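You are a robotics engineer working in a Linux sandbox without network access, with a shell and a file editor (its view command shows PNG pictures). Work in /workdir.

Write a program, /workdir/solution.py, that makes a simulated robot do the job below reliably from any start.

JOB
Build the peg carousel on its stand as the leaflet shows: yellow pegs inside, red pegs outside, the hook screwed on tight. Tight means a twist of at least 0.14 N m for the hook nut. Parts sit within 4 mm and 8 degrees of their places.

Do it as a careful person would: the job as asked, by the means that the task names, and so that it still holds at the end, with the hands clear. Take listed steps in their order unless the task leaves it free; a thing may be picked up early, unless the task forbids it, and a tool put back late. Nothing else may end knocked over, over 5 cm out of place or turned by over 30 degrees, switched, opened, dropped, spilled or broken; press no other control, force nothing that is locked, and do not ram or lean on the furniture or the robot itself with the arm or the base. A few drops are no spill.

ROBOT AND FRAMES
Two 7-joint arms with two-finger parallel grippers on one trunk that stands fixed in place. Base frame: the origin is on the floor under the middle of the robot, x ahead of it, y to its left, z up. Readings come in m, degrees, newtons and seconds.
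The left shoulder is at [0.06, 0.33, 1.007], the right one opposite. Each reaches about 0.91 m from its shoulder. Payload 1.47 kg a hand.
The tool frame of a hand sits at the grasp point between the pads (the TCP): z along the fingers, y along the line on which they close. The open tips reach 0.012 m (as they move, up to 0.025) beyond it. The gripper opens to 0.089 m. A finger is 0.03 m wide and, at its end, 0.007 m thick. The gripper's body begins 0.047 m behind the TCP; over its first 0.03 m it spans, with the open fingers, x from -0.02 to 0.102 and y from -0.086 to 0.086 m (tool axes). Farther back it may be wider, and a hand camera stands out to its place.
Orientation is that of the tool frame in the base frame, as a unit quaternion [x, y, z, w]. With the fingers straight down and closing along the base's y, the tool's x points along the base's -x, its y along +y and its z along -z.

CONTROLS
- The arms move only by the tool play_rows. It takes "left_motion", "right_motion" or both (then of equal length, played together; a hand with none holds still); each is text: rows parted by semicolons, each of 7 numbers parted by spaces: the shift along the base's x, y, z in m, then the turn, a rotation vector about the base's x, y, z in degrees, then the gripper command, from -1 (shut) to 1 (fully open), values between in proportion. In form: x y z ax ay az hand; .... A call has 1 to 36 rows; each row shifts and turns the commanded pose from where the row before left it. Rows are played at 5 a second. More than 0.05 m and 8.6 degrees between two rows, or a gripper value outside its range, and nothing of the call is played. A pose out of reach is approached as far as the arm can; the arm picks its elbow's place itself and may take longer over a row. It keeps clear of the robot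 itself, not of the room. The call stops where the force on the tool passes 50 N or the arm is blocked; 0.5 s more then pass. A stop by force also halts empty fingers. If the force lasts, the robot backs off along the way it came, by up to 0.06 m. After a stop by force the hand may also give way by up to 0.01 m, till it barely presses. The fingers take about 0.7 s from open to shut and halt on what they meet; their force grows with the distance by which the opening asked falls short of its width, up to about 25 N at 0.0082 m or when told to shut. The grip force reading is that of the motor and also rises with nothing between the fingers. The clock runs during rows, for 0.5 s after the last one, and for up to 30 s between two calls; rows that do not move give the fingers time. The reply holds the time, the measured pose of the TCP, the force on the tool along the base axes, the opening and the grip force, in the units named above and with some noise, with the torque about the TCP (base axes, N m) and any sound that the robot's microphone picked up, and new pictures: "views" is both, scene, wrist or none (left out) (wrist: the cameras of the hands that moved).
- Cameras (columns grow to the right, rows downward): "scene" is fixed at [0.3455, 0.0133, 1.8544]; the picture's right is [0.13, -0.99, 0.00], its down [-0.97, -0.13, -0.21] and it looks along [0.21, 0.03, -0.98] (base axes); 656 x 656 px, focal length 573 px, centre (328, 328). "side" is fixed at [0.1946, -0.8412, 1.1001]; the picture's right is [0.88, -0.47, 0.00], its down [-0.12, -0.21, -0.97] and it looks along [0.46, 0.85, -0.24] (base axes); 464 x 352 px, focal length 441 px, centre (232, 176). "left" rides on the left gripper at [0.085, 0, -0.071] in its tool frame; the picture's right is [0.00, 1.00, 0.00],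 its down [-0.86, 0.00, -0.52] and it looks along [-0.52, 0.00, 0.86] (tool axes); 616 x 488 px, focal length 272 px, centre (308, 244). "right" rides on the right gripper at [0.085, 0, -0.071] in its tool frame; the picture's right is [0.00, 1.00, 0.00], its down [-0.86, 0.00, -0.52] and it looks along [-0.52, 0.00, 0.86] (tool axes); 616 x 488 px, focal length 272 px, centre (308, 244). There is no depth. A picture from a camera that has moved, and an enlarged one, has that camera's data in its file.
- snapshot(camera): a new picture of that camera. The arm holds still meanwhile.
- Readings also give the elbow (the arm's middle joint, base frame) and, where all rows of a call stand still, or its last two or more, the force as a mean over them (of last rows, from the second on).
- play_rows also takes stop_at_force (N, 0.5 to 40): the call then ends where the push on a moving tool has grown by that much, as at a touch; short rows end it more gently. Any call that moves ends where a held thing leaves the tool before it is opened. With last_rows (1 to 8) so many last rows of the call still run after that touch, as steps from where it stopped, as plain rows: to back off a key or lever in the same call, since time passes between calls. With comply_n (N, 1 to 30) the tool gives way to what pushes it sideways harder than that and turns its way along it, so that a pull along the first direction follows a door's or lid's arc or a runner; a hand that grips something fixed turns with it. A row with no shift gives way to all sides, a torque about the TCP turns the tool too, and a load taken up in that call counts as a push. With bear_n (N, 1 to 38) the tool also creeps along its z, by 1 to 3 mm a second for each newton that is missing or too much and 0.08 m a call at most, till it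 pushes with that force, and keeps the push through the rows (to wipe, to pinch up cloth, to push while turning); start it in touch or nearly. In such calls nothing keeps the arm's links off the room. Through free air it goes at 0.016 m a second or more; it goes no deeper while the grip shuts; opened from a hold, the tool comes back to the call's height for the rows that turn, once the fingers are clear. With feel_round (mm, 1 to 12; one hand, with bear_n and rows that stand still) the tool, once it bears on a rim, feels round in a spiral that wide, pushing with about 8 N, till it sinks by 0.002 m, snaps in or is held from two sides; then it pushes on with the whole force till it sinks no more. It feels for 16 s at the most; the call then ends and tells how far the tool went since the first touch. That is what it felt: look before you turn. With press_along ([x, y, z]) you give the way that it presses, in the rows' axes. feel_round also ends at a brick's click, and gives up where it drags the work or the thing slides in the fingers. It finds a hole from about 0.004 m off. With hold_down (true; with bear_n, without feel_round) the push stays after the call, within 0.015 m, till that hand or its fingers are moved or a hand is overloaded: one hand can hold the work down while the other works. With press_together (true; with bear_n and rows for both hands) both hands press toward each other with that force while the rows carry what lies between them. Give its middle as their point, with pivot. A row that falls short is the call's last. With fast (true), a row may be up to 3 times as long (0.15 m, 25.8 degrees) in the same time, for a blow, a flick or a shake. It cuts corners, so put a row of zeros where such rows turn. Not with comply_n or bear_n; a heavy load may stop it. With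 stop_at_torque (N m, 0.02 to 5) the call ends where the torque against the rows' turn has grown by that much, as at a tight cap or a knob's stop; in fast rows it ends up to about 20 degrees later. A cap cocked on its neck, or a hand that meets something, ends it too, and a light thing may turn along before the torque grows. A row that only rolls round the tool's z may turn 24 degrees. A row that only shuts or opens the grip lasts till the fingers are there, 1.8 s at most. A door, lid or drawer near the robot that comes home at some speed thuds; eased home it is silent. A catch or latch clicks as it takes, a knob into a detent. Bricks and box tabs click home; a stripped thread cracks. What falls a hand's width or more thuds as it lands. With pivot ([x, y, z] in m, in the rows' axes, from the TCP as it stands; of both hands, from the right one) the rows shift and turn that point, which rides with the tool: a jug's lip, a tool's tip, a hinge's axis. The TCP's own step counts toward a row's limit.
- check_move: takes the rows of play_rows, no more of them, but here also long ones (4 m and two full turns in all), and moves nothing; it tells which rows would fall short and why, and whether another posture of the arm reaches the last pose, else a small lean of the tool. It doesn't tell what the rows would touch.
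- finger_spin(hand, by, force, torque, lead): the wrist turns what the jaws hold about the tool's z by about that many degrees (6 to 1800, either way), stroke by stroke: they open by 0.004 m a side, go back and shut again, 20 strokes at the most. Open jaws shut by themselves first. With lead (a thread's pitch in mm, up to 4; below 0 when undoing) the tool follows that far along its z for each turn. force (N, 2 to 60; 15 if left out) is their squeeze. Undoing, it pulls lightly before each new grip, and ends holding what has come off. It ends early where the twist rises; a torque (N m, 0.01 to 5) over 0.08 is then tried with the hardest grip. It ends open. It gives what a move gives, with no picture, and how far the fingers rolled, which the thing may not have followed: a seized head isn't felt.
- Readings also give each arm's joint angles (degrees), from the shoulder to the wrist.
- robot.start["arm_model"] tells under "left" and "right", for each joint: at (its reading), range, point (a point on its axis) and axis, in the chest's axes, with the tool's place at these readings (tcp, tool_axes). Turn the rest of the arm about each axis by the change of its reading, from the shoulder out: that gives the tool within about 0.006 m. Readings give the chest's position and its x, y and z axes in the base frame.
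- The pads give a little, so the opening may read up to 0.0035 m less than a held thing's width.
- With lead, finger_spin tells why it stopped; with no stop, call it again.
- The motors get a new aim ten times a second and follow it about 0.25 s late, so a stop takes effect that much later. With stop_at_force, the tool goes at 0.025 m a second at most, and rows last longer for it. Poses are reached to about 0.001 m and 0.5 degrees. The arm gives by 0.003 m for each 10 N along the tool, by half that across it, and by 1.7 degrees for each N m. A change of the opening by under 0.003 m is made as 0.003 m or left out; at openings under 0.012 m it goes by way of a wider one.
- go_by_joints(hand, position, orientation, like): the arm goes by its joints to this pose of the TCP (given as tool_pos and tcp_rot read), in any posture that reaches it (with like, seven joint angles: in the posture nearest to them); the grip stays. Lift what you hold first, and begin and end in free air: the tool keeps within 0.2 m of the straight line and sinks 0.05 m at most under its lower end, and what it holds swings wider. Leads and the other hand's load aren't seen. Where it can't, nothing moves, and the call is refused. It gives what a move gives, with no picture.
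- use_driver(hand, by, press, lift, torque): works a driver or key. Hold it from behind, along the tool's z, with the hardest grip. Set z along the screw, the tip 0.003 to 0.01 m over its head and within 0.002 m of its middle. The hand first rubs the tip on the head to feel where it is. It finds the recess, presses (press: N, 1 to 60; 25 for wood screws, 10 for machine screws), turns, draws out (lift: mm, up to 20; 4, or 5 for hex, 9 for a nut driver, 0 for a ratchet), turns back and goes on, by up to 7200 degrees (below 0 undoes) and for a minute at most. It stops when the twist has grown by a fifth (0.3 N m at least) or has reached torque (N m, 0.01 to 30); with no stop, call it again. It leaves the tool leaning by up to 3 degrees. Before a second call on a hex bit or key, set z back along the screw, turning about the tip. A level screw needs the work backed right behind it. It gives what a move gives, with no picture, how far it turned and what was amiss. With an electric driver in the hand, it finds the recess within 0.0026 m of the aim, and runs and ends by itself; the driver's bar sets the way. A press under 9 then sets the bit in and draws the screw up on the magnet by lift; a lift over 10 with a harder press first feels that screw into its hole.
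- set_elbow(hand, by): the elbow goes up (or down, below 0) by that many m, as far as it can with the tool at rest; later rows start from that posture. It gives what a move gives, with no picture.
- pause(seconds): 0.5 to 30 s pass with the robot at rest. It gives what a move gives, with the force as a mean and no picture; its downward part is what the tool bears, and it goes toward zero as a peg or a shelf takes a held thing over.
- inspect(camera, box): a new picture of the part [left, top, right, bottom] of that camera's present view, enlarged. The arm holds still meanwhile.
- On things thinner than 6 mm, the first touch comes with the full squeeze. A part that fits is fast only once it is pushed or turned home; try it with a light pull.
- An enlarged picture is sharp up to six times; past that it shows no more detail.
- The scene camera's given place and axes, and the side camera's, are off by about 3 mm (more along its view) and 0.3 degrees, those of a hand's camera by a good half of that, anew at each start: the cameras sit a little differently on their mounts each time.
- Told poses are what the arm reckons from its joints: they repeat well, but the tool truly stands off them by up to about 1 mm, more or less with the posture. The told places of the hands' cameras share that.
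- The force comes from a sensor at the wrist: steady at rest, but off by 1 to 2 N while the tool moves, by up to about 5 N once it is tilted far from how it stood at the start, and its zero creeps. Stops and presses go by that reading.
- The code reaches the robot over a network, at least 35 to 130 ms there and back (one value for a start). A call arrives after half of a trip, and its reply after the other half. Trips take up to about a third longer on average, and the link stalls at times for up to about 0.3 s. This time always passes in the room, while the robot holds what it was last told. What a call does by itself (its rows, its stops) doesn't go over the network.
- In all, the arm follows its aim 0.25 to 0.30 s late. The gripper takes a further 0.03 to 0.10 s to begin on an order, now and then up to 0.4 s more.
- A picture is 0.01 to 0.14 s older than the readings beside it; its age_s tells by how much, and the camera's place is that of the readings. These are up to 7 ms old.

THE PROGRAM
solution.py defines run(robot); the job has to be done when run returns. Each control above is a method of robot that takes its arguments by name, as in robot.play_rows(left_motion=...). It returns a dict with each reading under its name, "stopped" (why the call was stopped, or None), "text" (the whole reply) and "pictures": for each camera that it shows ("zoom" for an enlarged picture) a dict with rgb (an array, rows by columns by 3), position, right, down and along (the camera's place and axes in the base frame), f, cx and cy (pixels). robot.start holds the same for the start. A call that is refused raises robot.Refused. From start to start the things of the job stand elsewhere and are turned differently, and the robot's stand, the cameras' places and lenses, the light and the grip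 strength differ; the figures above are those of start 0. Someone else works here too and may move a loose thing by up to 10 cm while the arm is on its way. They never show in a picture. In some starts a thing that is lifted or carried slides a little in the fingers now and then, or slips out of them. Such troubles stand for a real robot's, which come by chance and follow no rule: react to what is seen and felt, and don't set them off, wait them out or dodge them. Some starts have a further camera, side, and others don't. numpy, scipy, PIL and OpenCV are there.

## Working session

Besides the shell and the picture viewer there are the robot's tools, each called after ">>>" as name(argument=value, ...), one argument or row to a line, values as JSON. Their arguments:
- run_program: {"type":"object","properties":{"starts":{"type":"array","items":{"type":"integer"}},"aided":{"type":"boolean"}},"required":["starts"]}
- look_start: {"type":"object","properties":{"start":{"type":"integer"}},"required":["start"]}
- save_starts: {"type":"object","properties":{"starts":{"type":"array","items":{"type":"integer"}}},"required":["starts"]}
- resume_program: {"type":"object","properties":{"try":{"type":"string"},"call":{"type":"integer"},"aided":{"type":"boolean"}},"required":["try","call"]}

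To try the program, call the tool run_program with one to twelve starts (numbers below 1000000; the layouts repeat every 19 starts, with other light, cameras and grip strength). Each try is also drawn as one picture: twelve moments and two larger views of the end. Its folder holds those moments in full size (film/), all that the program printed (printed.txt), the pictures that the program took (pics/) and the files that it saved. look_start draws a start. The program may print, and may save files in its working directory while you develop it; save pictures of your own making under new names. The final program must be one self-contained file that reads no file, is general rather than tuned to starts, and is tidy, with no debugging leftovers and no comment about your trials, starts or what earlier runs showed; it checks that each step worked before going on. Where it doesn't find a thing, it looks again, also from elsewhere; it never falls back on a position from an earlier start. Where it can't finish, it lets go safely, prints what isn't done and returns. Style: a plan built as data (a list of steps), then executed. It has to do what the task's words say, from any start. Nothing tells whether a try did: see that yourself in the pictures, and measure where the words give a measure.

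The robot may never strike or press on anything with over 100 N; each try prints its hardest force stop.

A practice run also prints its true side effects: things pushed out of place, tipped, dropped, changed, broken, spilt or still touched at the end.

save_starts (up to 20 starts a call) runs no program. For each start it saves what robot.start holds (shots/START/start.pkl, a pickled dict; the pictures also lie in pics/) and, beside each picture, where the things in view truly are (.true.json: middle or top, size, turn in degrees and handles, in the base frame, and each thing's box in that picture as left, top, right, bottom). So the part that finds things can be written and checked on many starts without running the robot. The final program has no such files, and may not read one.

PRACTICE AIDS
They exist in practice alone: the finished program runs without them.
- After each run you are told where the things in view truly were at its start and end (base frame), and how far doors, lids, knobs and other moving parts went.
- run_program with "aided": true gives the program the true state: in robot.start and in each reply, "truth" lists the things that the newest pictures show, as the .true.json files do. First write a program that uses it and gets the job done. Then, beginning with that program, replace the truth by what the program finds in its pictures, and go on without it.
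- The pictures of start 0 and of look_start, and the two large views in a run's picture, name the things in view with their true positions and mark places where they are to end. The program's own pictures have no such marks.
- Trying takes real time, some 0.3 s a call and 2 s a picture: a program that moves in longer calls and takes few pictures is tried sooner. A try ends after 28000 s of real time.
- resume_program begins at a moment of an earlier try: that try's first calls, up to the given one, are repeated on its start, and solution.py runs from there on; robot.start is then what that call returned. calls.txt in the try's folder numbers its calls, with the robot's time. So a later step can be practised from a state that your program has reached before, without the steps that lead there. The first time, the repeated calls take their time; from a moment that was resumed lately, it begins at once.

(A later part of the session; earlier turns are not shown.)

```bash
cd /workdir && cat src/80_job.py
```

```text
# ---------------------------------------------------------------- handling the parts

PITCH, TWIST, RING_PLAY, STROKE_END = 1.5 * MM, 0.25, 62, 110
HOME, DIP, LEVEL, STAND_PLAY = 2.5 * MM, 8 * MM, 3.5, 5
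TRIES = np.array([(0, 0), (0, 0), (0, 1.2), (0, -1.2), (1.4, 0), (-1.4, 0)]) * MM
ASIDES = np.array([(-40, 0), (0, 40), (0, -40), (0, 0), (-30, 30), (-30, -30)]) * MM
PUSHES, SWINGS = (4, 7, 11), (15, -15, 30, -30, 45, -45, 60, -60, 75, -75)
KNACKS = ((0,), STRAIGHT_UP), ((0,), SLIDES), ((-7, 7, -14, 14), SLIDES)
STRAYS = np.array([2.5, 2.5, 2.5, 3, 3.5, 4]) * MM
LYING = stiffness((2 * MM, 2 * MM, 0.8 * MM), (1, 1, 3))
CHANCE = np.random.default_rng(0)


class Job(Site):
    """Picks, passes and sets in the parts."""

    def whims(self, kind):
        """Chance costs for a station's grips that grow with the setbacks in a row, so that a new try differs."""
        return 0.5 * max(0, self.setbacks - 1) * (CHANCE.random() + CHANCE.random(len(kind.grips)))

    def qualms(self, part):
        """Costs for the grips on a part that would bring the fingertips to where they have failed before."""
        return sum(3 * ramp(np.linalg.norm(part.kind.tips - within(part.pose, snag), axis=1), 0.02, 0) for snag in self.snags)

    def pick_stations(self, parts, cants=(0,), slides=STRAIGHT_UP, clutter=None):
        stations = []
        for part in parts:
            around, shape, qualms = clutter or self.clutter(part), part.kind.shape, self.qualms(part)
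            least = min(around.spacing(shape, part.pose, 2 * MM), 2 * MM) - 0.5 * MM
            free = [slide for slide in slides
                    if apart(around, [(shape, T) for T in way_out(part.pose, slide)], least if slide.any() else -1.5 * MM)]
            stations += [Station(hand, part, part.pose, around, self.whims(part.kind) + qualms + abs(cant) / 5, cant=cant, slides=free)
                         for hand in self.hands for cant in cants if free]
        return stations

    def seat_stations(self, seat):
        clutter = self.clutter()
        return [Station(hand, seat, raised(seat.pose @ twin, seat.kind.slack), clutter, self.whims(seat.kind))
                for hand in self.hands for twin in seat.kind.twins]

    def bare_spots(self, part, lane=()):
        """Some places on the mat, clear of the carousel and of the lane, where the part could lie; each with its cost."""
        future = [(seat.kind.shape, seat.pose) for seat in self.seats if not seat.part] + list(lane)
        taken = np.vstack([carry(T, shape.cloud)[:, :2] for shape, T in self.others(part) + future if shape is not MAT])
        spots = self.bench.grid(range(-120, 101, 20), range(-400, 401, 20))
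        spots = spots[np.linalg.norm(spots[:, :2] - self.bench.hub[:2, 3], axis=1) > 0.175 + part.kind.shape.radius / 2]
        taken = np.vstack([taken, *(point[:2] + circle(0.04, 8) for point in self.missed)])
        extent = np.linalg.norm((part.corners - part.middle)[:, :2], axis=1).max()
        free = np.minimum(cKDTree(taken).query(spots[:, :2])[0] - extent, 0.035)
        cost = 60 * (0.035 - free) + 2 * np.linalg.norm(spots - part.middle, axis=1) + 3 * ramp(spots[:, 0], 0.6, 0.9)
        cost += ramp(np.linalg.norm((spots - part.middle)[:, :2], axis=1), 0.05, 0.03)
        cost += ramp((MAT_HALF - abs(within(self.bench.mat, spots)[:, :2])).min(1) - extent, 0.05, 0)
        return [(spots[k], cost[k]) for k in np.argsort(cost)[:12:3]]

    def parking_stations(self, part, hands, attitude, grip=None, lane=()):
        """Stations on bare stretches of the mat, for the part in this attitude or turned from it about the vertical."""
        clutter, attitude, stations = self.clutter(part), part.kind.shape.at_rest(attitude), []
        for (spot, cost), hand, yaw in itertools.product(self.bare_spots(part, lane), hands, range(0, 360, 45)):
            R = turn(yaw) @ attitude
            at = pose(R, spot - R @ part.kind.shape.middle)
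            lowest = carry(at, part.kind.shape.corners)[:, 2].min() - MM
            drop = max(0, lowest + 2 * MM - carry(at @ inverse(grip.pose), hand.shape.corners)[:, 2].min()) if grip else 0
            at = raised(at, spot[2] - lowest + drop)
            if clutter.spacing(part.kind.shape, at, 4 * MM) >= 4 * MM:
                stations.append(Station(hand, part, at, clutter, cost + 100 * drop, grip and [grip]))
        return stations

    def plan(self, seats):
        """The best transfer of a loose part into one of these seats; hard seats get the first choice."""
        parts = [part for part in self.loose if part.kind is seats[0].kind]
        places = [self.seat_stations(seat) for seat in seats]
        return next(filter(None, (self.transfer(self.pick_stations(parts, *knack), places) for knack in KNACKS)), None)

    def transfer(self, picks, places):
        direct = [transfer for stations in places if picks and (transfer := direct_transfer(picks, stations))]
        best = max((t for t in direct if t.cost < 7), key=lambda t: t.cost, default=None)
        if best or not picks:
            return best
        spots = self.bench.grid([-90], (-110, 0, 110), (170, 220))
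        passed = passed_transfer(picks, sum(places, []), Clutter(self.others(), self.bench.above_loose), spots)
        return min(direct + [passed] * bool(passed), key=lambda t: t.cost, default=None)

    def recognise(self, hand, part, prior, least=0):
        """Measures a part from nearby, if so much of it is in sight; it has to be about where it was."""
        views = hand.camera.look(part.corners, 0.006)
        found, leeway = fit(part.kind.shape, part.kind.colour, part.pose, views, self.others(part), prior=prior, doubt=0.1 * MM), 0.008
        if found.score < 0.7:
            wide = fit(part.kind.shape, part.kind.colour, part.pose, views, self.others(part), WIDE, prior / 16, doubt=0.1 * MM)
            if wide.sure and wide.score > max(0.7, found.score + 0.1) and not overlap(Part(part.kind, wide.pose), self.others(part)):
                found, leeway = wide, 0.015
        log("   refit", part.kind.name, "%.2f" % found.score, found.expected, tw(part.pose, found.pose)); shot("refit")
        if found.expected < least:
            return
        if found.score < 0.5 or np.linalg.norm(carry(found.pose, part.kind.shape.middle) - part.middle) > leeway:
            self.lose(part)
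            raise Setback(f"the {part.kind.name} is not where it was")
        part.pose, part.score = found.pose, found.score
        for roll in ROLLS if part.kind is ARMS and all(np.linalg.norm(part.middle - place) > 0.03 for place in self.doubted) else ():
            rolled = fit(ARM, ARMS.colour, found.pose @ roll, views, self.others(part), prior=prior, doubt=0.1 * MM)
            if rolled.merit > found.merit + 0.08 * found.expected:  # shade can mislead one view, so a new survey has the last word
                self.doubted.append(part.middle)
                self.lose(part)
                part.pose = rolled.pose
                raise Setback("the arm seems to have another side up")

    def close_in(self, hand, part, grip, tool, back):
        """Goes in on the part from the hover and shuts the fingers."""
        hover = hand.tool
        try:
            if not hand.move(shifted(tool, back * 0.055), shifted(tool, back * 0.035), step=0.012):
                hand.play([shifted(tool, back * d * MM) for d in (*range(30, 0, -5), 2, 0)], stop_at_force=7)
            if np.linalg.norm(hand.tool[:3, 3] - tool[:3, 3]) > 3 * MM:
                raise Setback(f"the fingers were stopped short of the {part.kind.name}")
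            hand.seize(part, grip)
        except Setback:
            hand.move(shifted(tool, back * 0.055), hover, step=0.012)
            self.snags.append(carry(tool, TIPS))
            self.lose(part)
            raise

    def pick(self, hold):
        """Takes up a loose part, after a close look at it and at what the fingers will pass."""
        hand, part = hold.hand, hold.station.target
        self.retire(hand.other)
        self.go(hand, shifted(hold.tool, hold.back * hold.far), hold.opening * MM)
        self.recognise(hand, part, LYING)
        passed = [(gripper_shape(hold.opening), shifted(hold.tool, hold.back * d)) for d in (0, 0.025)]
        for other in self.parts * (self.setbacks < 3):
            if other is part or apart(Clutter([other.body], None), passed, 7 * MM):
                continue
            if other in self.loose:
                self.recognise(hand, other, LYING, 80)
            elif other.kind is ARMS:
                self.sight(other, hand.camera.look(other.outline, 0.005), [])
        hold = Station(hand, part, part.pose, self.clutter(part), 0, [hold.grip], hold.station.cant, hold.station.slides).hold(0)
        if not hold:
            raise Setback(f"the fingers have no room at the {part.kind.name}")
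        if abs(hold.opening * MM - hand.asked) > 2.5 * MM:
            hand.play([], hold.opening * MM)
        self.close_in(hand, part, hold.grip, hold.tool, hold.back)
        self.loose.remove(part)
        if hold.slide.any():
            hand.move(shifted(hand.tool, UP * 2 * MM), shifted(hand.tool, hold.slide), step=0.005)
        hand.withdraw(UP)
        return hand

    def measure_load(self, hand, views, slides=(0,)):
        """Finds how the part now sits between the pads; returns how far its corners have moved.

        It is sought where it was, then farther around, slid down by each of the given amounts and swung between the pads.
        Where only its gripped end is in sight, neither a turn nor a slide along the line of sight can be told.
        """
        part, before, pads = hand.load, hand.load.corners, hand.tool @ pose(None, UP * 0.018)
        down = units(pads[:3, 1] * pads[2, 1] - UP)

        def sticks_out(T):
            edges = (visible_edges(part.kind.shape, T, view, (), 1)[0] for view in views)
            return sum((np.linalg.norm(points - pads[:3, 3], axis=1) > 0.025).sum() for points in edges) > 25

        def sought(T, shift=10 * MM, degrees=25, reaches=WIDE):
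            slope = np.linalg.inv(twist_map(pads, T[:3, 3]))
            prior = slope.T @ stiffness((shift, 0.4 * MM, shift), (0.8, degrees, 0.8) if whole else 0.05) @ slope
            return fit(part.kind.shape, part.kind.colour, T, views, self.others(), reaches, prior, doubt=0.1 * MM)

        whole = sticks_out(part.pose)
        best = sought(part.pose, 3 * MM, 5, (3, 2, 1, 0, 0, 0))
        for slide in slides:
            if best.score < 0.7 and (found := sought(shifted(part.pose, down * slide))).score > best.score + 0.1:
                best = found
        if whole and best.score < 0.7:
            swung = (sought(pads @ pose(turn(0, swing)) @ inverse(pads) @ part.pose) for swing in SWINGS)
            better = [f for f in swung if f.sure and f.score > best.score + 0.15 and degrees_between(f.pose, best.pose) > 7]
            best = max((f for f in better if sticks_out(f.pose)), key=lambda f: f.merit, default=best)
        part.score = best.score
        _FITS.append((part.kind.shape, best, ())); log("   far", whole, best.expected)
        if best.score < (0.35 if whole else 0.25):
            raise Setback(f"the {part.kind.name} cannot be made out in the fingers")
        sight = unit(pads[:3, 3] - views[0].eye) * (not whole)
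        part.pose = shifted(best.pose, sight * (sight @ (part.pose - best.pose)[:3, 3]))
        hand.grip = inverse(hand.tool) @ part.pose
        return np.linalg.norm(part.corners - before, axis=1).max()

    def measure_from_aside(self, hand):
        """Has the other hand's camera look how the part sits in the fingers."""
        other, part, across = hand.other, hand.load, hand.tool[:3, 1]
        side = across * np.sign(across @ (other.rest[:3, 3] - part.middle))
        goal = other.vantage(part.middle, unit(side + 0.7 * UP), 0.24, self.airspace(other))
        if goal is None:
            raise Setback(f"the {part.kind.name} cannot be looked at from aside")
        try:
            self.go(other, goal, FULL_OPENING)
            return self.measure_load(hand, other.camera.look(part.corners, 0.035), (0, 0.012, 0.024, 0.036))
        finally:
            self.retire(other)

    def look_at_load(self, hand, views=None):
        """Measures the held part with the hand's own camera or, failing that, with the other's."""
        try:
            return self.measure_load(hand, views or hand.camera.look(hand.load.corners))
        except Setback:
            return self.measure_from_aside(hand)

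    def hand_over(self, giver, step):
        taker, part = step.taker, giver.load
        self.go(giver, step.pose @ inverse(giver.grip))
        if self.look_at_load(giver) > 4 * MM:
            if passing_room(part.kind.shape, giver.present_grip, step.grip) < 4 * MM:
                raise Setback(f"the {part.kind.name} has turned too far in the fingers")
            self.go(giver, step.pose @ inverse(giver.grip))
        tool = part.pose @ inverse(step.grip.pose)
        self.go(taker, tool @ pose(None, -UP * HOVER), (step.grip.width + PASS_PLAY) * MM)
        try:
            self.recognise(taker, part, stiffness(1.2 * MM, 1))
        finally:
            giver.grip = inverse(giver.tool) @ part.pose
        self.close_in(taker, part, step.grip, part.pose @ inverse(step.grip.pose), -tool[:3, 2])
        giver.release(giver.present_grip.width + PASS_PLAY)
        giver.move(giver.tool @ pose(None, -UP * HOVER), step=0.012)
        self.retire(giver)
        return taker

    def let_go(self, hand, hold):
        hand.release(hold.opening)
        hand.withdraw(hold.back, hold.far)

    def sight_host(self, hand, host, views):
        """The host's pose as the hand's camera has it; where the load hides it, the hand steps aside to look."""
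        above, clutter, fits = raised(hand.tool, 0.03), self.clutter(), [self.sight(host, views, [hand.load.body])]
        for look in (shifted(above, above[:3, :2] @ aside * (1, 1, 0)) for aside in ASIDES):
            path = sweep(above, look, step=0.008)
            if not fits[-1].sure and hand.reaches([above, *path]).all() and all(hand.room(clutter, T).min() > 6 * MM for T in path):
                hand.move(above)
                hand.move(look)
                fits.append(self.sight(host, hand.camera.look(host.outline, 0.005), [hand.load.body]))
                hand.move(above)
        best = max(fits, key=lambda f: (f.sure, f.expected))
        if best.score > 0.5 and best.expected > 12:
            return best.pose
        if host.kind is ARMS or best.expected >= 35:
            raise Setback(f"the {host.kind.name} is not where it was")
        return host.pose

    def line_up(self, hand, seat, twin, height):
        """Holds the part so high over its seat, as the hand's camera has both; returns the seat's pose."""
        part, host = hand.load, seat.host.part
        for _ in range(3):
            views = hand.camera.look(np.vstack([part.corners, host.outline]), 0.005)
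            moved = self.look_at_load(hand, views)
< truncated lines 251-448 >
        first, last = roll, STROKE_END

        def threaded(angle):
            return raised(at(angle), -PITCH * (angle - first) / 360)

        while roll < last - 10:
            angles = np.linspace(roll, last, 2 + int((last - roll) / 7.6))[1:]
            if not hand.play([threaded(angle) for angle in angles], stop_at_torque=0.1):
                return False
            roll += (heading(at(roll)[:, 0]) - heading(hand.tool[:, 0]) + 20) % 360 - 20
            for _ in range(10):
                roll += 1
                hand.play([hand.tool @ pose(turn(1))])
                log("   twist", hand.reading("torque")[2] - zero)
                if hand.reading("torque")[2] - zero > TWIST:
                    return True
        return False

    def set_in(self, hand, hold):
        seat, part = hold.station.target, hand.load
        twin = inverse(seat.pose) @ raised(hold.station.pose, -seat.kind.slack)
        height = seat.kind.entry + 0.007
        if seat.kind is HOOKS:  # held by its ring, it can slide a long way without falling
            self.go(hand, hand.drawn_in(raised(seat.pose @ twin, height + 0.035) @ inverse(hand.grip)))
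            self.look_at_load(hand)
        self.go(hand, raised(seat.pose @ twin, height + 0.002) @ inverse(hand.grip))
        for attempt, aside in enumerate(TRIES):
            if attempt == 1:
                with suppress(Setback):
                    self.measure_from_aside(hand)
            goal = shifted(self.line_up(hand, seat, twin, height), seat.pose[:3, :2] @ aside)
            hand.home_in(raised(goal, seat.kind.entry + 3 * MM) @ inverse(hand.grip))
            if {ARMS: self.insert, HOOKS: self.start_thread}.get(seat.kind, self.hang)(hand, seat, goal):
                break
        else:
            raise Setback(f"the {part.kind.name} does not go into its place")
        seat.part = part
        self.let_go(hand, hold)
        if seat.kind is not HOOKS:
            self.settle(hand, seat)

    def sight_seated(self, hand, seat):
        """Measures a part in its seat, as the hand's camera has both; tells whether it is seen to be there."""
        part, host = seat.part, seat.host.part
        views = hand.camera.look(np.vstack([part.corners, host.outline]), 0.008)
        seen = self.sight(host, views, [])
        place, play = (seen.pose @ seat.offset, 0.5 * MM) if seen.sure else (seat.pose, 1.5 * MM)
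        fits = [fit(part.kind.shape, part.kind.colour, pose(part.pose[:3, :3], place[:3, 3] + UP * height * MM), views, self.others(part),
                    WIDE[3 + seen.sure:], stiffness((play, play, 4 * MM), 2), doubt=0.1 * MM) for height in (0, 5, 10, 15)]
        best = max(fits, key=lambda f: f.score)
        beside, _, askew = seat.misfit(best.pose, place)
        log("   check", part.kind.name, [round(f.score, 2) for f in fits], best.expected, "beside %.1f proud %.1f askew %.1f" % (beside * 1e3, _ * 1e3, askew))
        shot("check")
        if best.score < 0.4 or best.expected < 20 or beside > 5 * MM or askew > 12:
            return False
        part.pose = seat.pose @ inverse(place) @ best.pose
        return True

    def check(self, hand, seat):
        """Makes sure that a part is in its seat, if need be from other sides; returns how far it stands proud."""
        part, nearest = seat.part, self.rig.hands["left" if seat.pose[1, 3] > 0 else "right"]
        if hand and self.sight_seated(hand, seat):
            return seat.misfit(part.pose)[1]
        self.level()
        for looker, azimuth in ((nearest, 130), (nearest, 60), (nearest.other, 150)):
            if self.watch(looker, part.middle, azimuth, 55, 0.2) and self.sight_seated(looker, seat):
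                return seat.misfit(part.pose)[1]
        seat.part, seat.home = None, False
        self.lose(part)
        raise Setback(f"the {part.kind.name} is not in its place")

    def set_down(self, hand, hold, anyhow=False):
        """Lowers the held part onto its station and lets go; after an early touch, only if it has to be put down anyhow."""
        part, above = hand.load, raised(hold.station.pose, 0.04)
        self.go(hand, above @ inverse(hand.grip))
        with suppress(Setback):
            self.look_at_load(hand)
        hand.move(above @ inverse(hand.grip))
        if self.lower(hand, hold.station.pose, -1.5 * MM, 3 * MM) > 6 * MM and not anyhow:
            self.missed.append(part.middle)
            hand.withdraw(UP)
            raise Setback(f"something lies where the {part.kind.name} was to be set down")
        self.let_go(hand, hold)
        self.loose.append(part)
        if not self.refit(part, hand.camera.look(part.corners), (4, 3, 2, 1, 0, 0, 0), prior=stiffness(2 * MM, 3)):
            self.lose(part)

    def put_away(self, hand):
        """Sets the held part down on the mat: upright if it nearly is, else with the fingers pointing down."""
        part, grip = hand.load, hand.present_grip
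        attitudes = [turn(heading(part.pose[:, 0]))] * bool(lean(part.pose[:3, 2]) < 40)
        for attitude in attitudes + [facing(0, pitch) @ hand.grip[:3, :3] for pitch in (0, 25)]:
            for hold in best_holds(self.parking_stations(part, [hand], attitude, grip), 1):
                return self.set_down(hand, hold, anyhow=True)
        spot = min(self.bare_spots(part), key=lambda option: option[1] - side_of(hand.name) * 5 * option[0][1])[0]
        self.go(hand, hand.drawn_in(pose(facing(0), spot + UP * 0.17)))
        hand.play([raised(hand.tool, -d) for d in np.arange(0.005, 0.17, 0.005)], stop_at_force=4)
        hand.release(grip.width + 14)
        self.lose(part)
        hand.withdraw(UP)

    def park(self, part, lane=()):
        """Moves a loose part out of the way, and off the lane; tells whether there was a way to."""
        places = self.parking_stations(part, self.hands, part.pose[:3, :3], lane=lane)
        for knack in KNACKS:
            if transfer := direct_transfer(self.pick_stations([part], *knack), places):
                self.set_down(self.pick(transfer.pick), transfer.place)
                if part not in self.loose:
                    self.survey()
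                return True
        return False

    def best_shove(self, part):
        """The best push on a part, if any, with the hand for it and the loose parts that are in its way."""
        fixed, carousel = self.clutter(*self.loose), Clutter([seat.part.body for seat in self.seats if seat.part], None)
        options = []
        for shove in sorted(shoves(self.hands, part, fixed, self.bench), key=lambda shove: shove.cost):
            awkward = {hand: hand.chain.solve(np.array(shove.stops), 4)[1].mean() for hand in self.hands}
            hand = min(awkward, key=awkward.get)
            if awkward[hand] < np.inf and apart(carousel, shove.fingers, 6 * MM) and apart(fixed, shove.fingers, 2 * MM):
                blockers = [other for other in self.loose if other is not part and shove.meets(other)]
                cost = shove.cost + awkward[hand] + 2 * len(blockers) + self.setbacks * CHANCE.random()
                options.append((cost, shove, hand, blockers))
            if len(options) == 80:
                break
        return min(options, key=lambda option: option[0])[1:] if options else (None, None, [])

    def shove(self, part):
        """Pushes a part that no hand can grip to where one can, or first clears the way; tells whether it could."""
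        shove, hand, blockers = self.best_shove(part)
        log("shove", part.kind.name, part.middle, ypr(part.pose), shove and (hand.name, shove.tool[:3, 3], shove.shift), len(blockers))
        if blockers or not shove:
            return any([self.park(other, shove.lane) for other in blockers if other in self.loose])
        above, start, end, _ = shove.stops
        self.retire(hand.other)
        self.go(hand, above, 0.0)
        self.recognise(hand, part, LYING, 80)
        hand.home_in(raised(start, 0.03))
        if hand.move(start, step=0.003, stop_at_force=5):
            hand.withdraw(UP)
            raise Setback(f"the fingers cannot get behind the {part.kind.name}")
        hand.move(end, step=0.004, stop_at_force=8)
        log("   shoved", tw(end, hand.tool), hand.reading("contact_force"))
        part.pose = shifted(part.pose, (hand.tool - start)[:3, 3] - unit(shove.shift) * RUN_UP)
        self.lose(part)
        hand.move(shifted(hand.tool, -unit(shove.shift) * 3 * MM))
        hand.withdraw(UP)
        self.survey()
        return True

    def shadowed(self, part):
        """Whether the finished carousel would keep the hands from the part, also once the hook has dragged it round."""
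        if np.linalg.norm((part.middle - self.bench.hub[:3, 3])[:2]) > 0.25:
            return False
        yaws = (0,) if self.groups["the stud"][0].home else (0, -STAND_PLAY - heading(self.hub.part.pose[:3, 0] @ self.bench.hub[:3, :3]))
        finished = self.bench.clutter([(seat.kind.shape, self.about_hub(yaw) @ seat.pose) for seat in self.seats for yaw in yaws])
        with_it, without = (best_holds(self.pick_stations([part], clutter=clutter), 1) for clutter in (finished, self.bench.clutter()))
        return bool(without) and (not with_it or with_it[0].cost > without[0].cost + 1.0)

    def make_room(self):
        waiting = [part for part in self.loose if self.shadowed(part)]
        for part in waiting * 2:
            if self.shadowed(part):
                self.park(part)

    def balancing(self, group):
        """The group's free seats whose filling leaves the carousel lopsided by one part at the most."""
        ways = {seat: units((seat.pose - self.bench.hub)[:2, 3]) for seat in self.groups[group]}
        weight = sum(way for seat, way in ways.items() if seat.part)
        tilts = {seat: np.linalg.norm(weight + way) for seat, way in ways.items() if not seat.part}
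        return [seat for seat, tilt in tilts.items() if tilt < max(1.2, min(tilts.values()) + 0.1)]

    def free(self, kind):
        """Carries a part of the kind or a neighbour of one to where there is more room, or else pushes it there."""
        own = [part for part in self.loose if part.kind is kind]
        near = [part for part in self.loose if part not in own and own
                and cKDTree(part.outline).query(np.vstack([other.outline for other in own]))[0].min() < 0.05]
        ranks = (0, self.park, own), (0.7, self.park, near), (1, self.shove, own)
        moves = sorted((rank + CHANCE.random(), move, part) for rank, move, parts in ranks for part in parts)
        if not any(move(part) for _, move, part in moves):
            raise Setback(f"no {kind.name} is within reach")

    def fill(self, group):
        """Brings a part into each seat of the group, after a look at where the loose parts lie by now."""
        if not all(seat.part for seat in self.groups[group]):
            self.survey()
            self.make_room()
        for seat in self.groups[group]:
            if seat.part and not seat.home and seat.kind is not HOOKS:
                self.settle(None, seat)
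        moved = 0
        while seats := [seat for seat in self.groups[group] if not seat.part]:
            transfer = self.plan(self.balancing(group)) or self.plan(seats)
            if transfer:
                hand = self.pick(transfer.pick)
                for step in transfer.passes:
                    hand = self.hand_over(hand, step)
                self.set_in(hand, transfer.place)
                self.setbacks = 0
            elif (moved := moved + 1) > 4:
                raise Setback(f"no {seats[0].kind.name} can be brought to {group}")
            else:
                self.free(seats[0].kind)

    def look_over(self):
        """With the hands clear, makes sure from above that every part is in its place."""
        for hand in self.hands:
            self.retire(hand)
        views = self.rig.scene.look(self.spokes)
        for seat in self.seats:
            seat.part.pose = pose(seat.part.pose[:3, :3], seat.pose[:3, 3])
            if not self.refit(seat.part, views, (5, 4, 3, 2, 1, 0, 0, 0), prior=stiffness(MM, (0.3, 0.3, 2))):
                seat.home = self.check(None, seat) < 3.5 * MM
        for hand in self.hands:
            self.retire(hand)
        if not all(seat.home for seat in self.seats):
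            raise Setback("a part has come loose")

    def strays(self):
        """How far the play of its arm has taken each outer peg to the left of its place, as last seen."""
        centre = np.mean([seat.part.pose[:3, 3] for seat in self.arm_seats], axis=0)
        lefts = {hole: (hole.part.pose[:3, 3] - centre) @ hole.host.pose[:3, 1] for hole in self.groups["the outer holes"]}
        log("   strays", np.round(1e3 * (np.array(list(lefts.values())) - np.mean(list(lefts.values()))), 1), np.mean(list(lefts.values())))
        return {hole: left - np.mean(list(lefts.values())) for hole, left in lefts.items()}

    def swing_back(self, hole, stray):
        """Takes the arm of an outer hole loosely by its end and moves that back by the stray."""
        arm, clutter = hole.host.part, self.clutter(hole.host.part, hole.part)
        grips = [grip for grip in ARMS.grips if grip.family[:2] == ((100, 0, 6), Y)]
        for hold in best_holds([Station(hand, arm, arm.pose, clutter, 0, grips) for hand in self.hands], 1):
            hand = hold.hand
            log("   swing back", show(hold))
            self.go(hand, shifted(hold.tool, hold.back * hold.far), hold.opening * MM)
            seen = self.sight(arm, hand.camera.look(arm.outline, 0.008), [])
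            shot("swing")
            if seen.sure:
                tool = shifted(hold.tool, ((seen.pose - hold.station.pose) @ hole.offset)[:3, 3])
                hand.move(shifted(tool, hold.back * 0.04), tool, step=0.008)
                hand.home_in(tool)
                hand.play([], (hold.grip.width + 0.3) * MM)
                log("   closed", hand.reading("opening"), hand.reading("contact_force"), tw(tool, hand.tool))
                hand.home_in(shifted(tool, -stray * arm.pose[:3, 1]))
                log("   moved", hand.reading("opening"), hand.reading("contact_force"), tw(tool, hand.tool))
                self.let_go(hand, hold)

    def finish(self):
        """Looks the carousel over and straightens the arms that have an outer peg near the limit of its place."""
        for limit in STRAYS:
            self.level()
            self.look_over()
            hole, stray = max(self.strays().items(), key=lambda item: abs(item[1]))
            if abs(stray) < limit:
                return
            with suppress(Setback):
                self.swing_back(hole, stray)
        raise Setback("an arm does not stay straight")

    def empty_hands(self):
        """Sets down whatever is held and takes the hands away."""
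        for hand in sorted(self.hands, key=lambda hand: hand.load is not None):
            if hand.load:
                self.put_away(hand)
            self.retire(hand)
```

```bash
cd /workdir && sed -n 251,420p src/80_job.py; cat dev/t44.py
```

```text
            goal = self.sight_host(hand, host, views) @ seat.offset @ twin
            if self.clutter().spacing(hand.shape, raised(goal, seat.kind.slack) @ inverse(hand.grip), MM) < -MM:
                raise Setback(f"the {part.kind.name} has turned too far in the fingers")
            hand.home_in(raised(goal, height) @ inverse(hand.grip))
            if moved < 5 * MM:
                return goal
        raise Setback(f"the {part.kind.name} does not stay put in the fingers")

    def lower(self, hand, goal, down_to, step, force=3.5):
        """Lowers the held part toward a pose until it touches and stays in touch; returns the height that is left."""
        free = hand.reading("contact_force")
        for _ in range(3):
            height = (hand.load.pose - goal)[2, 3]
            steps = np.linspace(height, down_to, 2 + int(abs(height - down_to) / step))[1:]
            stopped = hand.play([raised(goal, z) @ inverse(hand.grip) for z in steps], stop_at_force=force)
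            if not stopped or np.linalg.norm(hand.reading("contact_force") - free) > 1.2:
                break
        return (hand.load.pose - goal)[2, 3]

    def insert(self, hand, seat, goal):
        """Lowers an arm into its slot and tells whether it entered; if not, takes it up again.

        An arm that is in its slot after all can lift the hub off its stand, so it is taken up in stages.
        """
        start, left = hand.tool, self.lower(hand, goal, -0.5 * MM, 2 * MM)
        if 4 * MM < left < seat.kind.entry - 2.5 * MM:
            left = self.lower(hand, goal, -0.5 * MM, 2 * MM, force=7)
        with suppress(Setback):
            self.measure_load(hand, hand.camera.look(hand.load.corners))
        beside, proud, _ = seat.misfit(hand.load.pose, goal)
        log("   inserted: beside %.1f proud %.1f" % (beside * 1e3, proud * 1e3))
        if proud > 9 * MM or beside > 12 * MM:
            low, inside = hand.tool, seat.kind.entry - 4 * MM - left
            if not any((hand.tool - low)[2, 3] < inside and self.comes_along(hand) for _ in range(6)):
                hand.move(raised(start, 0.005), step=0.012)
                return False
            proud = left + self.lower(hand, low @ hand.grip, 0, 2 * MM, force=7)
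        hand.load.pose = raised(goal, proud)
        return True

    def hang(self, hand, seat, goal):
        """Lowers a peg into its hole as far as it goes freely and tells whether it entered; if not, takes it up again.

        The light carousel would tip under a peg that misses rather than stop it, so it is watched on the way.
        """
        start, mouth, before = hand.tool, goal[:3, 3], self.glance(hand)
        lever = np.linalg.norm(mouth - self.hub.part.pose[:3, 3]) - 0.02
        for upper, lower in itertools.pairwise((seat.kind.entry, seat.kind.entry - DIP, seat.kind.slack + 2 * MM)):
            left, after = self.lower(hand, goal, lower, 2 * MM), self.glance(hand)
            tipped = self.tipped(mouth, np.degrees((upper - left) / lever))
            if left > lower + 0.6 * DIP or self.moved_share(before, after, tipped) > 0.3:
                hand.move(start, step=0.012)
                return False
            before = after
        hand.load.pose = raised(goal, left)
        return True

    def arm_end(self, number):
        """What is uppermost at the outer end of an arm, and the point where it can be held down."""
        arm, hole = self.arm_seats[number % 6], self.groups["the outer holes"][number % 6]
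        return (hole.part, carry(hole.pose, hole.kind.crown)) if hole.part else (arm.part, carry(arm.pose, (0.093, 0, 0.012)))

    def press(self, push, *targets):
        """Presses a part at a point with the shut fingertips, with this push and clearly more than the drag of its fit.

        With a second target, the other hand holds that down meanwhile, so that the carousel cannot tip.
        Returns the hand that has pressed.
        """
        parts, points = zip(*targets)
        tools = pressing_poses(self.hands, points, self.clutter(*parts))
        if not tools:
            raise Setback(f"the fingers cannot get at the {parts[0].kind.name} to press it")
        presser = next(iter(tools))

        def poses(z):
            return {hand: raised(tool, z if hand is presser else max(z - PRESS_HOVER / 2, min(z / 2, 0))) for hand, tool in tools.items()}

        def travel(start, end, **options):
            path = [poses(z) for z in np.linspace(start, end, 2 + int(abs(end - start) / (3 * MM)))[1:]]
            motions = {f"{hand.name}_motion": ";".join(hand.rows([step[hand] for step in path])) for hand in tools}
            return self.rig.call("play_rows", **motions, **options)["stopped"]

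        hovers = sorted(poses(PRESS_HOVER).items(), key=lambda item: np.linalg.norm((item[0].tool - item[1])[:3, 3]))
        self.retire(hovers[0][0].other)
        for hand, hover in hovers:
            self.go(hand, hover, 0.0)
        zero, forces = presser.reading("contact_force")[2], []
        for start, end in itertools.pairwise((PRESS_HOVER, *np.arange(-1, -18, -2) * MM)):
            stopped = travel(start, end, stop_at_force=20)
            forces.append(presser.reading("contact_force")[2] - zero)
            if stopped or forces[-1] > max(push, forces[0] + 2):
                break
        log("   press", end * 1e3, [((h.tool - T)[2, 3] * 1e3).round(1).item() for h, T in tools.items()], np.round(forces, 1))
        travel(end, PRESS_HOVER)
        return presser

    def settle(self, hand, seat):
        """Presses a part in its seat, harder each time, until it is seen to be home; an arm may be so without."""
        proud = self.check(hand, seat)
        for push in PUSHES:
            if proud > HOME or seat.kind is not ARMS and push == PUSHES[0]:
                counter = [] if seat.kind is ARMS else [self.arm_end(self.arm_seats.index(seat.host) + 3)]
                proud = self.check(self.press(push, (seat.part, carry(seat.pose, seat.kind.crown)), *counter), seat)
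        if proud > HOME + MM:
            raise Setback(f"a {seat.kind.name} does not go home")
        seat.part.pose, seat.home = pose(turn(heading(seat.part.pose[:, 0])), seat.pose[:3, 3]), True

    def level(self):
        """Looks how the carousel sits on its stand and, while it is tipped, presses its high side down.

        The play of the arms in their slots can pass for a slight tilt, so two views have to agree.
        """
        if not all(seat.part for seat in self.arm_seats):
            return
        views = []
        for azimuth, hand in itertools.product((150, 110, 180), self.hands):
            hub = self.hub.part.pose
            views += hand.camera.look(self.spokes) if self.watch(hand, hub[:3, 3], azimuth, 45, 0.3) else []
            found = self.sight_carousel(views)
            if found is not None and lean(found[:3, 2]) < LEVEL:
                return self.follow(self.hub.part, found)
            if found is not None and len(views) > 1:
                self.follow(self.hub.part, pose(found[:3, :3], hub[:3, 3]))
                highest = np.argmax([(found @ slot)[2, 3] for slot in SLOTS])
                self.press(PUSHES[0], self.arm_end(highest), self.arm_end(highest + 3))
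                views = []
        raise Setback("the carousel does not sit level on its stand")

    def start_thread(self, hand, seat, goal):
        """Turns the hook onto the stud and tries it with a light pull; tells whether it holds."""
        start = hand.tool
        touch = raised(goal, self.lower(hand, goal, seat.kind.entry - 6 * MM, 1.2 * MM))
        angles = np.arange(0, ROLL - hand.chain.roll(hand.reading("joint angles")), 7.5)
        path = [touch @ pose(turn(-angle)) @ inverse(hand.grip) for angle in angles]
        hand.play(path[:np.append(hand.reaches(path, 0), False).argmin()], bear_n=3, stop_at_torque=0.15)
        if self.comes_along(hand):
            return True
        hand.move(raised(hand.tool, (start - hand.tool)[2, 3]))
        self.go(hand, start)
        return False

    def comes_along(self, hand):
        """Whether the carousel rises with the held part when that is lifted a little; if so, it is set back."""
        low, before = hand.tool, self.glance(hand)
        for _ in range(4):
            if (hand.tool - low)[2, 3] < 3 * MM:
                hand.play([raised(hand.tool, d * MM) for d in (1, 2, 3)])
        if self.moved_share(before, self.glance(hand), raised(self.hub.part.pose, (hand.tool - low)[2, 3])) < 0.3:
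            return False
        self.lower(hand, low @ hand.grip, -MM, 1.2 * MM)
        return True

    def tighten(self):
        """Screws the hook down by its ring, half a turn at a time, until it takes the full twist."""
        seat = self.groups["the stud"][0]
        if seat.home:
            return
        hook, nominal = seat.part, next(grip for grip in HOOKS.grips if seating_cost(HOOKS, grip) == 0)
        above = pose(facing(0), hook.pose[:3, 3] + UP * inverse(nominal.pose)[2, 3])
        hand = min(self.hands, key=lambda hand: hand.chain.solve(above[None], 0)[1][0])
        base = hand.chain.roll(hand.chain.solve(above[None], 0)[0][0])

        def at(roll):
            return pose(facing(base - roll), hook.pose[:3, 3] + UP * inverse(nominal.pose)[2, 3])

        def ring_roll(least):
            return (base - heading(hook.pose[:, 0]) - least) % 180 + least

        self.retire(hand.other)
        self.go(hand, hand.drawn_in(raised(at(ring_roll(-ROLL)), 0.03)), RING_PLAY * MM)
import sys,glob,os,json,cv2,numpy as np
run=sys.argv[1];want=[int(a) for a in sys.argv[2:]]
calls=[int(l.split()[0]) for l in open(f'/workdir/runs/{run}/calls.txt') if 'inspect' in l]
fs=sorted(glob.glob(f'/workdir/runs/{run}/pics/*_zoom.png'),key=lambda f:int(os.path.basename(f).split('_')[0]))
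print(len(calls),len(fs));m=dict(zip(calls,fs));ims=[]
for n in want:
    im=cv2.resize(cv2.imread(m[n]),(480,380));j=json.load(open(m[n][:-4]+'.json'));print(n,j['position'],j['along'],j['f'])
    cv2.putText(im,str(n),(5,25),0,.9,(255,255,255),2);ims.append(im)
ims+=[np.zeros_like(ims[0])]*(-len(ims)%3)
cv2.imwrite('/workdir/dev/m1.png',np.vstack([np.hstack(ims[i:i+3]) for i in range(0,len(ims),3)]))
```

```bash
cd /workdir && python dev/t44.py 059_start192 647 653 656 658 660 663 670 674 678 && cat src/70_site.py
```

```text
295 295
647 [0.5173, -0.4146, 0.9967] [-0.007, -0.0166, -0.9998] 1624.1
653 [0.8153, -0.0388, 1.0128] [-0.0196, -0.0086, -0.9998] 690.2
656 [0.8149, -0.0357, 1.0062] [-0.0242, -0.0153, -0.9996] 431.7
658 [0.8145, -0.0365, 0.9943] [-0.0122, -0.0144, -0.9998] 402.1
660 [0.8146, -0.0369, 0.9717] [-0.0192, -0.0086, -0.9998] 346.3
663 [0.8143, -0.0366, 1.0472] [-0.0192, -0.0086, -0.9998] 763.9
670 [0.8198, -0.073, 1.0186] [-0.022, 0.0134, -0.9997] 939.8
674 [0.4747, -0.0563, 1.0278] [0.7523, -0.1955, -0.6292] 572.9
678 [0.7474, -0.1248, 1.0029] [0.1576, 0.2835, -0.946] 643.4


# ---------------------------------------------------------------- what is where

class Site:
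    """The robot at the bench, with what it knows of the loose parts and of the carousel so far."""

    def __init__(self, robot):
        self.rig = Rig(robot)
        self.hands = list(self.rig.hands.values())
        self.bench, self.loose, self.missed, self.doubted, self.snags = None, [], self.rig.missed, [], []
        self.surveys = self.setbacks = 0
        self.hub = Seat(HUBS, None, np.eye(4))
        self.arm_seats = arms = [Seat(ARMS, self.hub, slot) for slot in SLOTS]
        self.groups = {"every other slot": arms[::2], "the slots between": arms[1::2],
                       "the stud": [Seat(HOOKS, self.hub, pose(None, (0, 0, 0.012)))],
                       "the inner holes": [Seat(YELLOW_PEGS, arm, pose(None, (0.054, 0, 0.012))) for arm in arms],
                       "the outer holes": [Seat(RED_PEGS, arm, pose(None, (0.100, 0, 0.012))) for arm in arms]}
        self.seats = [seat for group in self.groups.values() for seat in group]

    @property
    def parts(self):
        return self.loose + [seat.part for seat in self.seats if seat.part]

    @property
    def spokes(self):
        """Points that span the carousel's arms."""
        return carry(self.bench.hub, prism(circle(130, 12), [12]) * MM)

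    def others(self, *parts):
        """All known bodies but these parts."""
        left_out = [part.kind.shape for part in parts if part.kind is HUBS]
        return [body for body in self.bench.bodies if body[0] not in left_out] + [p.body for p in self.parts if p not in parts]

    def clutter(self, *without):
        return Clutter(self.others(*without), self.bench.ground)

    def airspace(self, hand):
        """What a travelling hand keeps clear of: also the other hand and any part that is not where it was."""
        load = [hand.other.load.body] if hand.other.load else []
        return Clutter(self.others() + hand.other.bodies + load, self.bench.above_loose)

    def go(self, hand, goal, opening=None):
        """Travels to the goal; where no straight way suits the arm, by way of its rest."""
        if hand.route(goal, self.airspace(hand)) is None:
            self.retire(hand)
            above = raised(goal, max(0, self.bench.mat[2, 3] + 0.27 - goal[2, 3]))
            if hand.route(goal, self.airspace(hand)) is None and np.isfinite(hand.chain.solve(above[None], 3)[1][0]):
                hand.swing(above)
        hand.travel(goal, self.airspace(hand), opening)

    def retire(self, hand):
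        """Takes a hand to its rest, where it hides nothing and is in nobody's way."""
        if np.linalg.norm(hand.tool[:3, 3] - hand.rest[:3, 3]) < 0.01:
            return
        if self.bench and hand.route(hand.rest, self.airspace(hand)):
            hand.travel(hand.rest, self.airspace(hand))
        elif self.bench:
            hand.move(raised(hand.tool, max(0.0, self.bench.mat[2, 3] + 0.27 - hand.tool[2, 3])))
        if abs(hand.reading("joint angles") - hand.chain.solve(hand.rest[None])[0][0]).max() > 25 and not hand.swing(hand.rest):
            hand.move(pose(hand.tool[:3, :3], blend(hand.tool, hand.rest, 0.5)[:3, 3]))
            hand.swing(hand.rest)

    def watch(self, hand, target, azimuth, elevation, distance):
        """Brings the hand's camera to look at the target; tells whether it could."""
        self.retire(hand.other)
        goal = hand.vantage(target, way(side_of(hand.name) * azimuth, elevation), distance, self.airspace(hand))
        if goal is not None:
            with suppress(Setback):
                self.go(hand, goal, FULL_OPENING)
                return True
        return False

    def find_bench(self):
        """Finds the hub and the mat, and on them and on the finger pads how the cameras sit."""
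        if self.hub.part:
            return
        cameras = [self.rig.scene, *(hand.camera for hand in self.hands)]
        for camera in cameras:
            camera.mount.offset = np.eye(4)
        for camera in cameras[:1] + cameras:
            view = camera.take(camera.whole().centre, 1)
            hub, likeness = spot(HUB_FACE, "light", view, (0.62, 0, 0.82), (0.25, 0.35), range(0, 60, 6))
            if likeness > 0.55:
                break
        else:
            raise Setback("the hub is not in sight")
        mat = spot(BARE_MAT, "mat", view, hub[:3, 3] - UP * HUB_HEIGHT, (0.1, 0.1), np.arange(-6, 7, 1.5))[0]
        self.bench = Bench(hub, mat)
        wide, close = [view], self.rig.scene.look(carry(hub, HUB.corners))
        for hand, (azimuth, elevation, distance) in itertools.product(self.hands, ((170, 62, 0.33), (110, 55, 0.19))):
            if self.watch(hand, hub[:3, 3], azimuth - 15 * (self.setbacks % 3), elevation, distance):
                wide.append(hand.camera.take(hand.camera.whole().centre, 1))
                close += hand.camera.look(carry(hub, HUB.corners), 0.004)
        for view in wide[::-1]:
            view.balance(self.bench.grid(range(-150, 151, 20), range(-420, 421, 20)))
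        self.bench = measured_bench(self.bench, close, wide, [view for view in wide if view.mount is not cameras[0].mount])
        self.hub.part = Part(HUBS, self.bench.hub)

    def refit(self, part, views, reaches=(2, 1, 0, 0), **options):
        """Measures a known part anew; tells whether the views bear it out."""
        found = fit(part.kind.shape, part.kind.colour, part.pose, views, self.others(part), reaches, **options)
        part.score = found.score
        if found.score > 0.4:
            part.pose = found.pose
        return found.score > 0.4

    def about_hub(self, degrees):
        axis = pose(None, self.bench.hub[:3, 3])
        return axis @ pose(turn(degrees)) @ inverse(axis)

    def follow(self, part, found):
        """Notes how the carousel has turned on its stand, or shifted by more than a camera errs, from one part of it."""
        shift = (found - part.pose)[:3, 3] * (1, 1, 0)
        shift *= part.kind is HUBS and np.linalg.norm(shift) > 3 * MM
        moved = shifted(self.about_hub(heading(found[:3, 0] @ part.pose[:3, :3])), shift)
        self.bench = Bench(shifted(self.bench.hub, shift), self.bench.mat)
        for seat in (self.hub, *self.seats):
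            if seat.part:
                seat.part.pose = moved @ seat.part.pose

    def sight(self, host, views, loads):
        """The fit of the hub or of one of its arms; if it is sure, the carousel is taken to be where it shows it."""
        prior, fits = stiffness(1.5 * MM, (0.7, 1, 2) if host.kind is ARMS else (0.2, 0.2, 2)), []
        for wide, yaw in itertools.product(((), (7, 5, 4)), (0, 2.5, -2.5, 5, -5)):
            fits.append(fit(host.kind.shape, host.kind.colour, self.about_hub(yaw) @ host.pose, views,
                            self.others(host) + loads, (*wide, 3, 2, 1, 0, 0, 0), prior, doubt=0.1 * MM))
            if fits[-1].score > 0.75 or fits[-1].expected < 35:
                break
        best = max(fits, key=lambda f: f.score)
        log("   host", [round(f.score, 2) for f in fits], best.expected, tw(host.pose, best.pose))
        if best.sure:
            self.follow(host, best.pose)
        return best

    def tipped(self, toward, degrees):
        """The hub's pose when the carousel has tipped toward a point, over the rim on which it stands."""
        hub = self.hub.part.pose
        out = unit((toward - hub[:3, 3]) * (1, 1, 0))
        rim = pose(None, hub[:3, 3] + 0.02 * out - 0.035 * UP)
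        return rim @ pose(spin(np.cross(UP, out) * np.radians(degrees))) @ inverse(rim) @ hub

    def sight_carousel(self, views):
        """The hub's pose as the views have its six arms, fitted as one, if they show them."""
        hub, others = self.hub.part.pose, self.others(*(seat.part for seat in self.arm_seats))
        guesses = [self.about_hub(yaw) @ hub for yaw in (0, -4, 4)] + [self.tipped(seat.pose[:3, 3], 6) for seat in self.arm_seats]
        fits = [fit(STAR, "blue", T, views, others, (10, 7, 5, 4, 3, 2, 1, 1, 0, 0), stiffness(3 * MM, 3), doubt=0.1 * MM) for T in guesses]
        best = max(fits, key=lambda f: f.merit)
        log("   star", [round(f.score, 2) for f in fits], best.expected, tw(self.hub.part.pose, best.pose))
        _FITS.append((STAR, best, others)); shot("star")
        return best.pose if best.score > 0.25 and best.expected > 300 else None

    def glance(self, hand):
        """A picture of the carousel past the hand's load."""
        view = hand.camera.look(self.spokes)[0]
        view.blockers.append(hand.load.body)
        return view

    def moved_share(self, before, after, moved):
        """How much of the way to another pose of its hub the carousel has gone between two glances; NaN if unseen."""
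        hub, seated = self.hub.part.pose, [seat.part for seat in self.seats if seat.part] or [self.hub.part]
        points = np.vstack([visible_edges(*part.body, before, self.others(part), 2)[0] for part in seated])
        points = (points[:, None] + np.vstack([np.eye(3), -np.eye(3)]) * MM).reshape(-1, 3)
        shares = np.linspace(0, 1, 5)
        places = [carry(blend(hub, moved, share) @ inverse(hub), points) for share in shares]
        seen = after.shows(places[0]) & after.shows(places[-1])
        if seen.sum() < 100:
            return np.nan

        def colours(view, at):
            return sample(cv2.GaussianBlur(view.rgb, (0, 0), 1.5), view.project(at[seen])[0][None])

        unlike = [abs(colours(after, at) - colours(before, points)).mean() for at in places]
        log("   unlike", np.round(unlike, 1), seen.sum())
        return shares[np.argmin(unlike)]

    def lacking(self, kind):
        return kind.count - sum(part.kind is kind for part in self.parts)

    def look_around(self, point):
        """Pictures of the table about a point, from three sides."""
        hand = self.rig.hands["left" if point[1] > 0 else "right"]
        ring = carry(pose(None, point), box(range(-240, 241, 30), range(-270, 271, 30), (0, 60)) * MM)
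        ring = ring[self.bench.over_table(ring) & ~self.bench.by_leaflet(ring)]
        views = []
        for azimuth, elevation in ((100, 50), (175, 62), (-100, 50)):
            if self.watch(hand, point, azimuth + 25 * ((self.surveys + 1) % 3 - 1), elevation, 0.36):
                views += hand.camera.look(ring, tiles=2)
        return views

    def survey(self):
        """Checks the known loose parts from above, and looks around until all the others are found."""
        for hand in self.hands:
            self.retire(hand)
        above = self.rig.scene.look(self.bench.grid(range(-207, 231, 40), range(-510, 511, 40), (-9, 60)), tiles=3)
        steady = stiffness(0.5 * MM, 0.5)
        for part in list(self.loose):
            seen = fit(part.kind.shape, part.kind.colour, part.pose, above, self.others(part), (2, 1, 0, 0), steady)
            if seen.expected > 15 and seen.score < 0.45:
                self.lose(part)
        halves, ends = list(self.bench.grid([0], (270, -270))), list(self.bench.grid((-90, 90), (100, -100)))
        missed = [np.r_[point[:2].clip(halves[1][:2] - 0.13, halves[0][:2] + 0.13), halves[0][2]] for point in self.missed]
        views = list(above)
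        for points in (missed[:2], halves, None, ends[:2], ends[2:]):
            doubtful = [part for part in self.loose if part.score < SURE]
            if not doubtful and not any(map(self.lacking, KINDS)):
                break
            points = [part.middle for part in doubtful[:2]] if points is None else points
            views += [view for point in points for view in self.look_around(point)]
            if points:
                self.search(views)
        self.missed.clear()
        self.surveys += 1
        if any(map(self.lacking, KINDS)) and self.setbacks < 2:
            raise Setback("not all the parts are in sight")

    def search(self, views):
        """Finds the lacking parts in the views: first in the seats at which one went missing, then anywhere."""
        self.loose = [part for part in self.loose if part.score >= SURE]
        for seat in self.seats:
            if not seat.part and self.lacking(seat.kind) and any(np.linalg.norm(point - seat.pose[:3, 3]) < 0.06 for point in self.missed):
                best = best_fit(seat.kind, [raised(seat.pose @ twin, 4 * MM) for twin in seat.kind.twins], views, self.others())
                log("   in seat?", seat.kind.name, round(best.score, 2), best.expected, np.round(seat.misfit(best.pose), 3))
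                if best.sure and seat.holds(best.pose):
                    seat.part = Part(seat.kind, best.pose, best.score)
        found = []
        for kind in filter(self.lacking, KINDS):
            found += find_parts(kind, views, self.bench, self.others())[:self.lacking(kind)]
            self.loose += [part for part in found if part.kind is kind]
        for part in found:
            self.refit(part, views)
        for part, seat in itertools.product(found, self.seats):
            if seat.kind is part.kind and not seat.part and seat.holds(part.pose):
                seat.part = part
                self.loose.remove(part)

    def lose(self, part):
        """Forgets where a part is, but not where to look for it first."""
        self.missed.append(part.middle)
        self.loose = [other for other in self.loose if other is not part]
```

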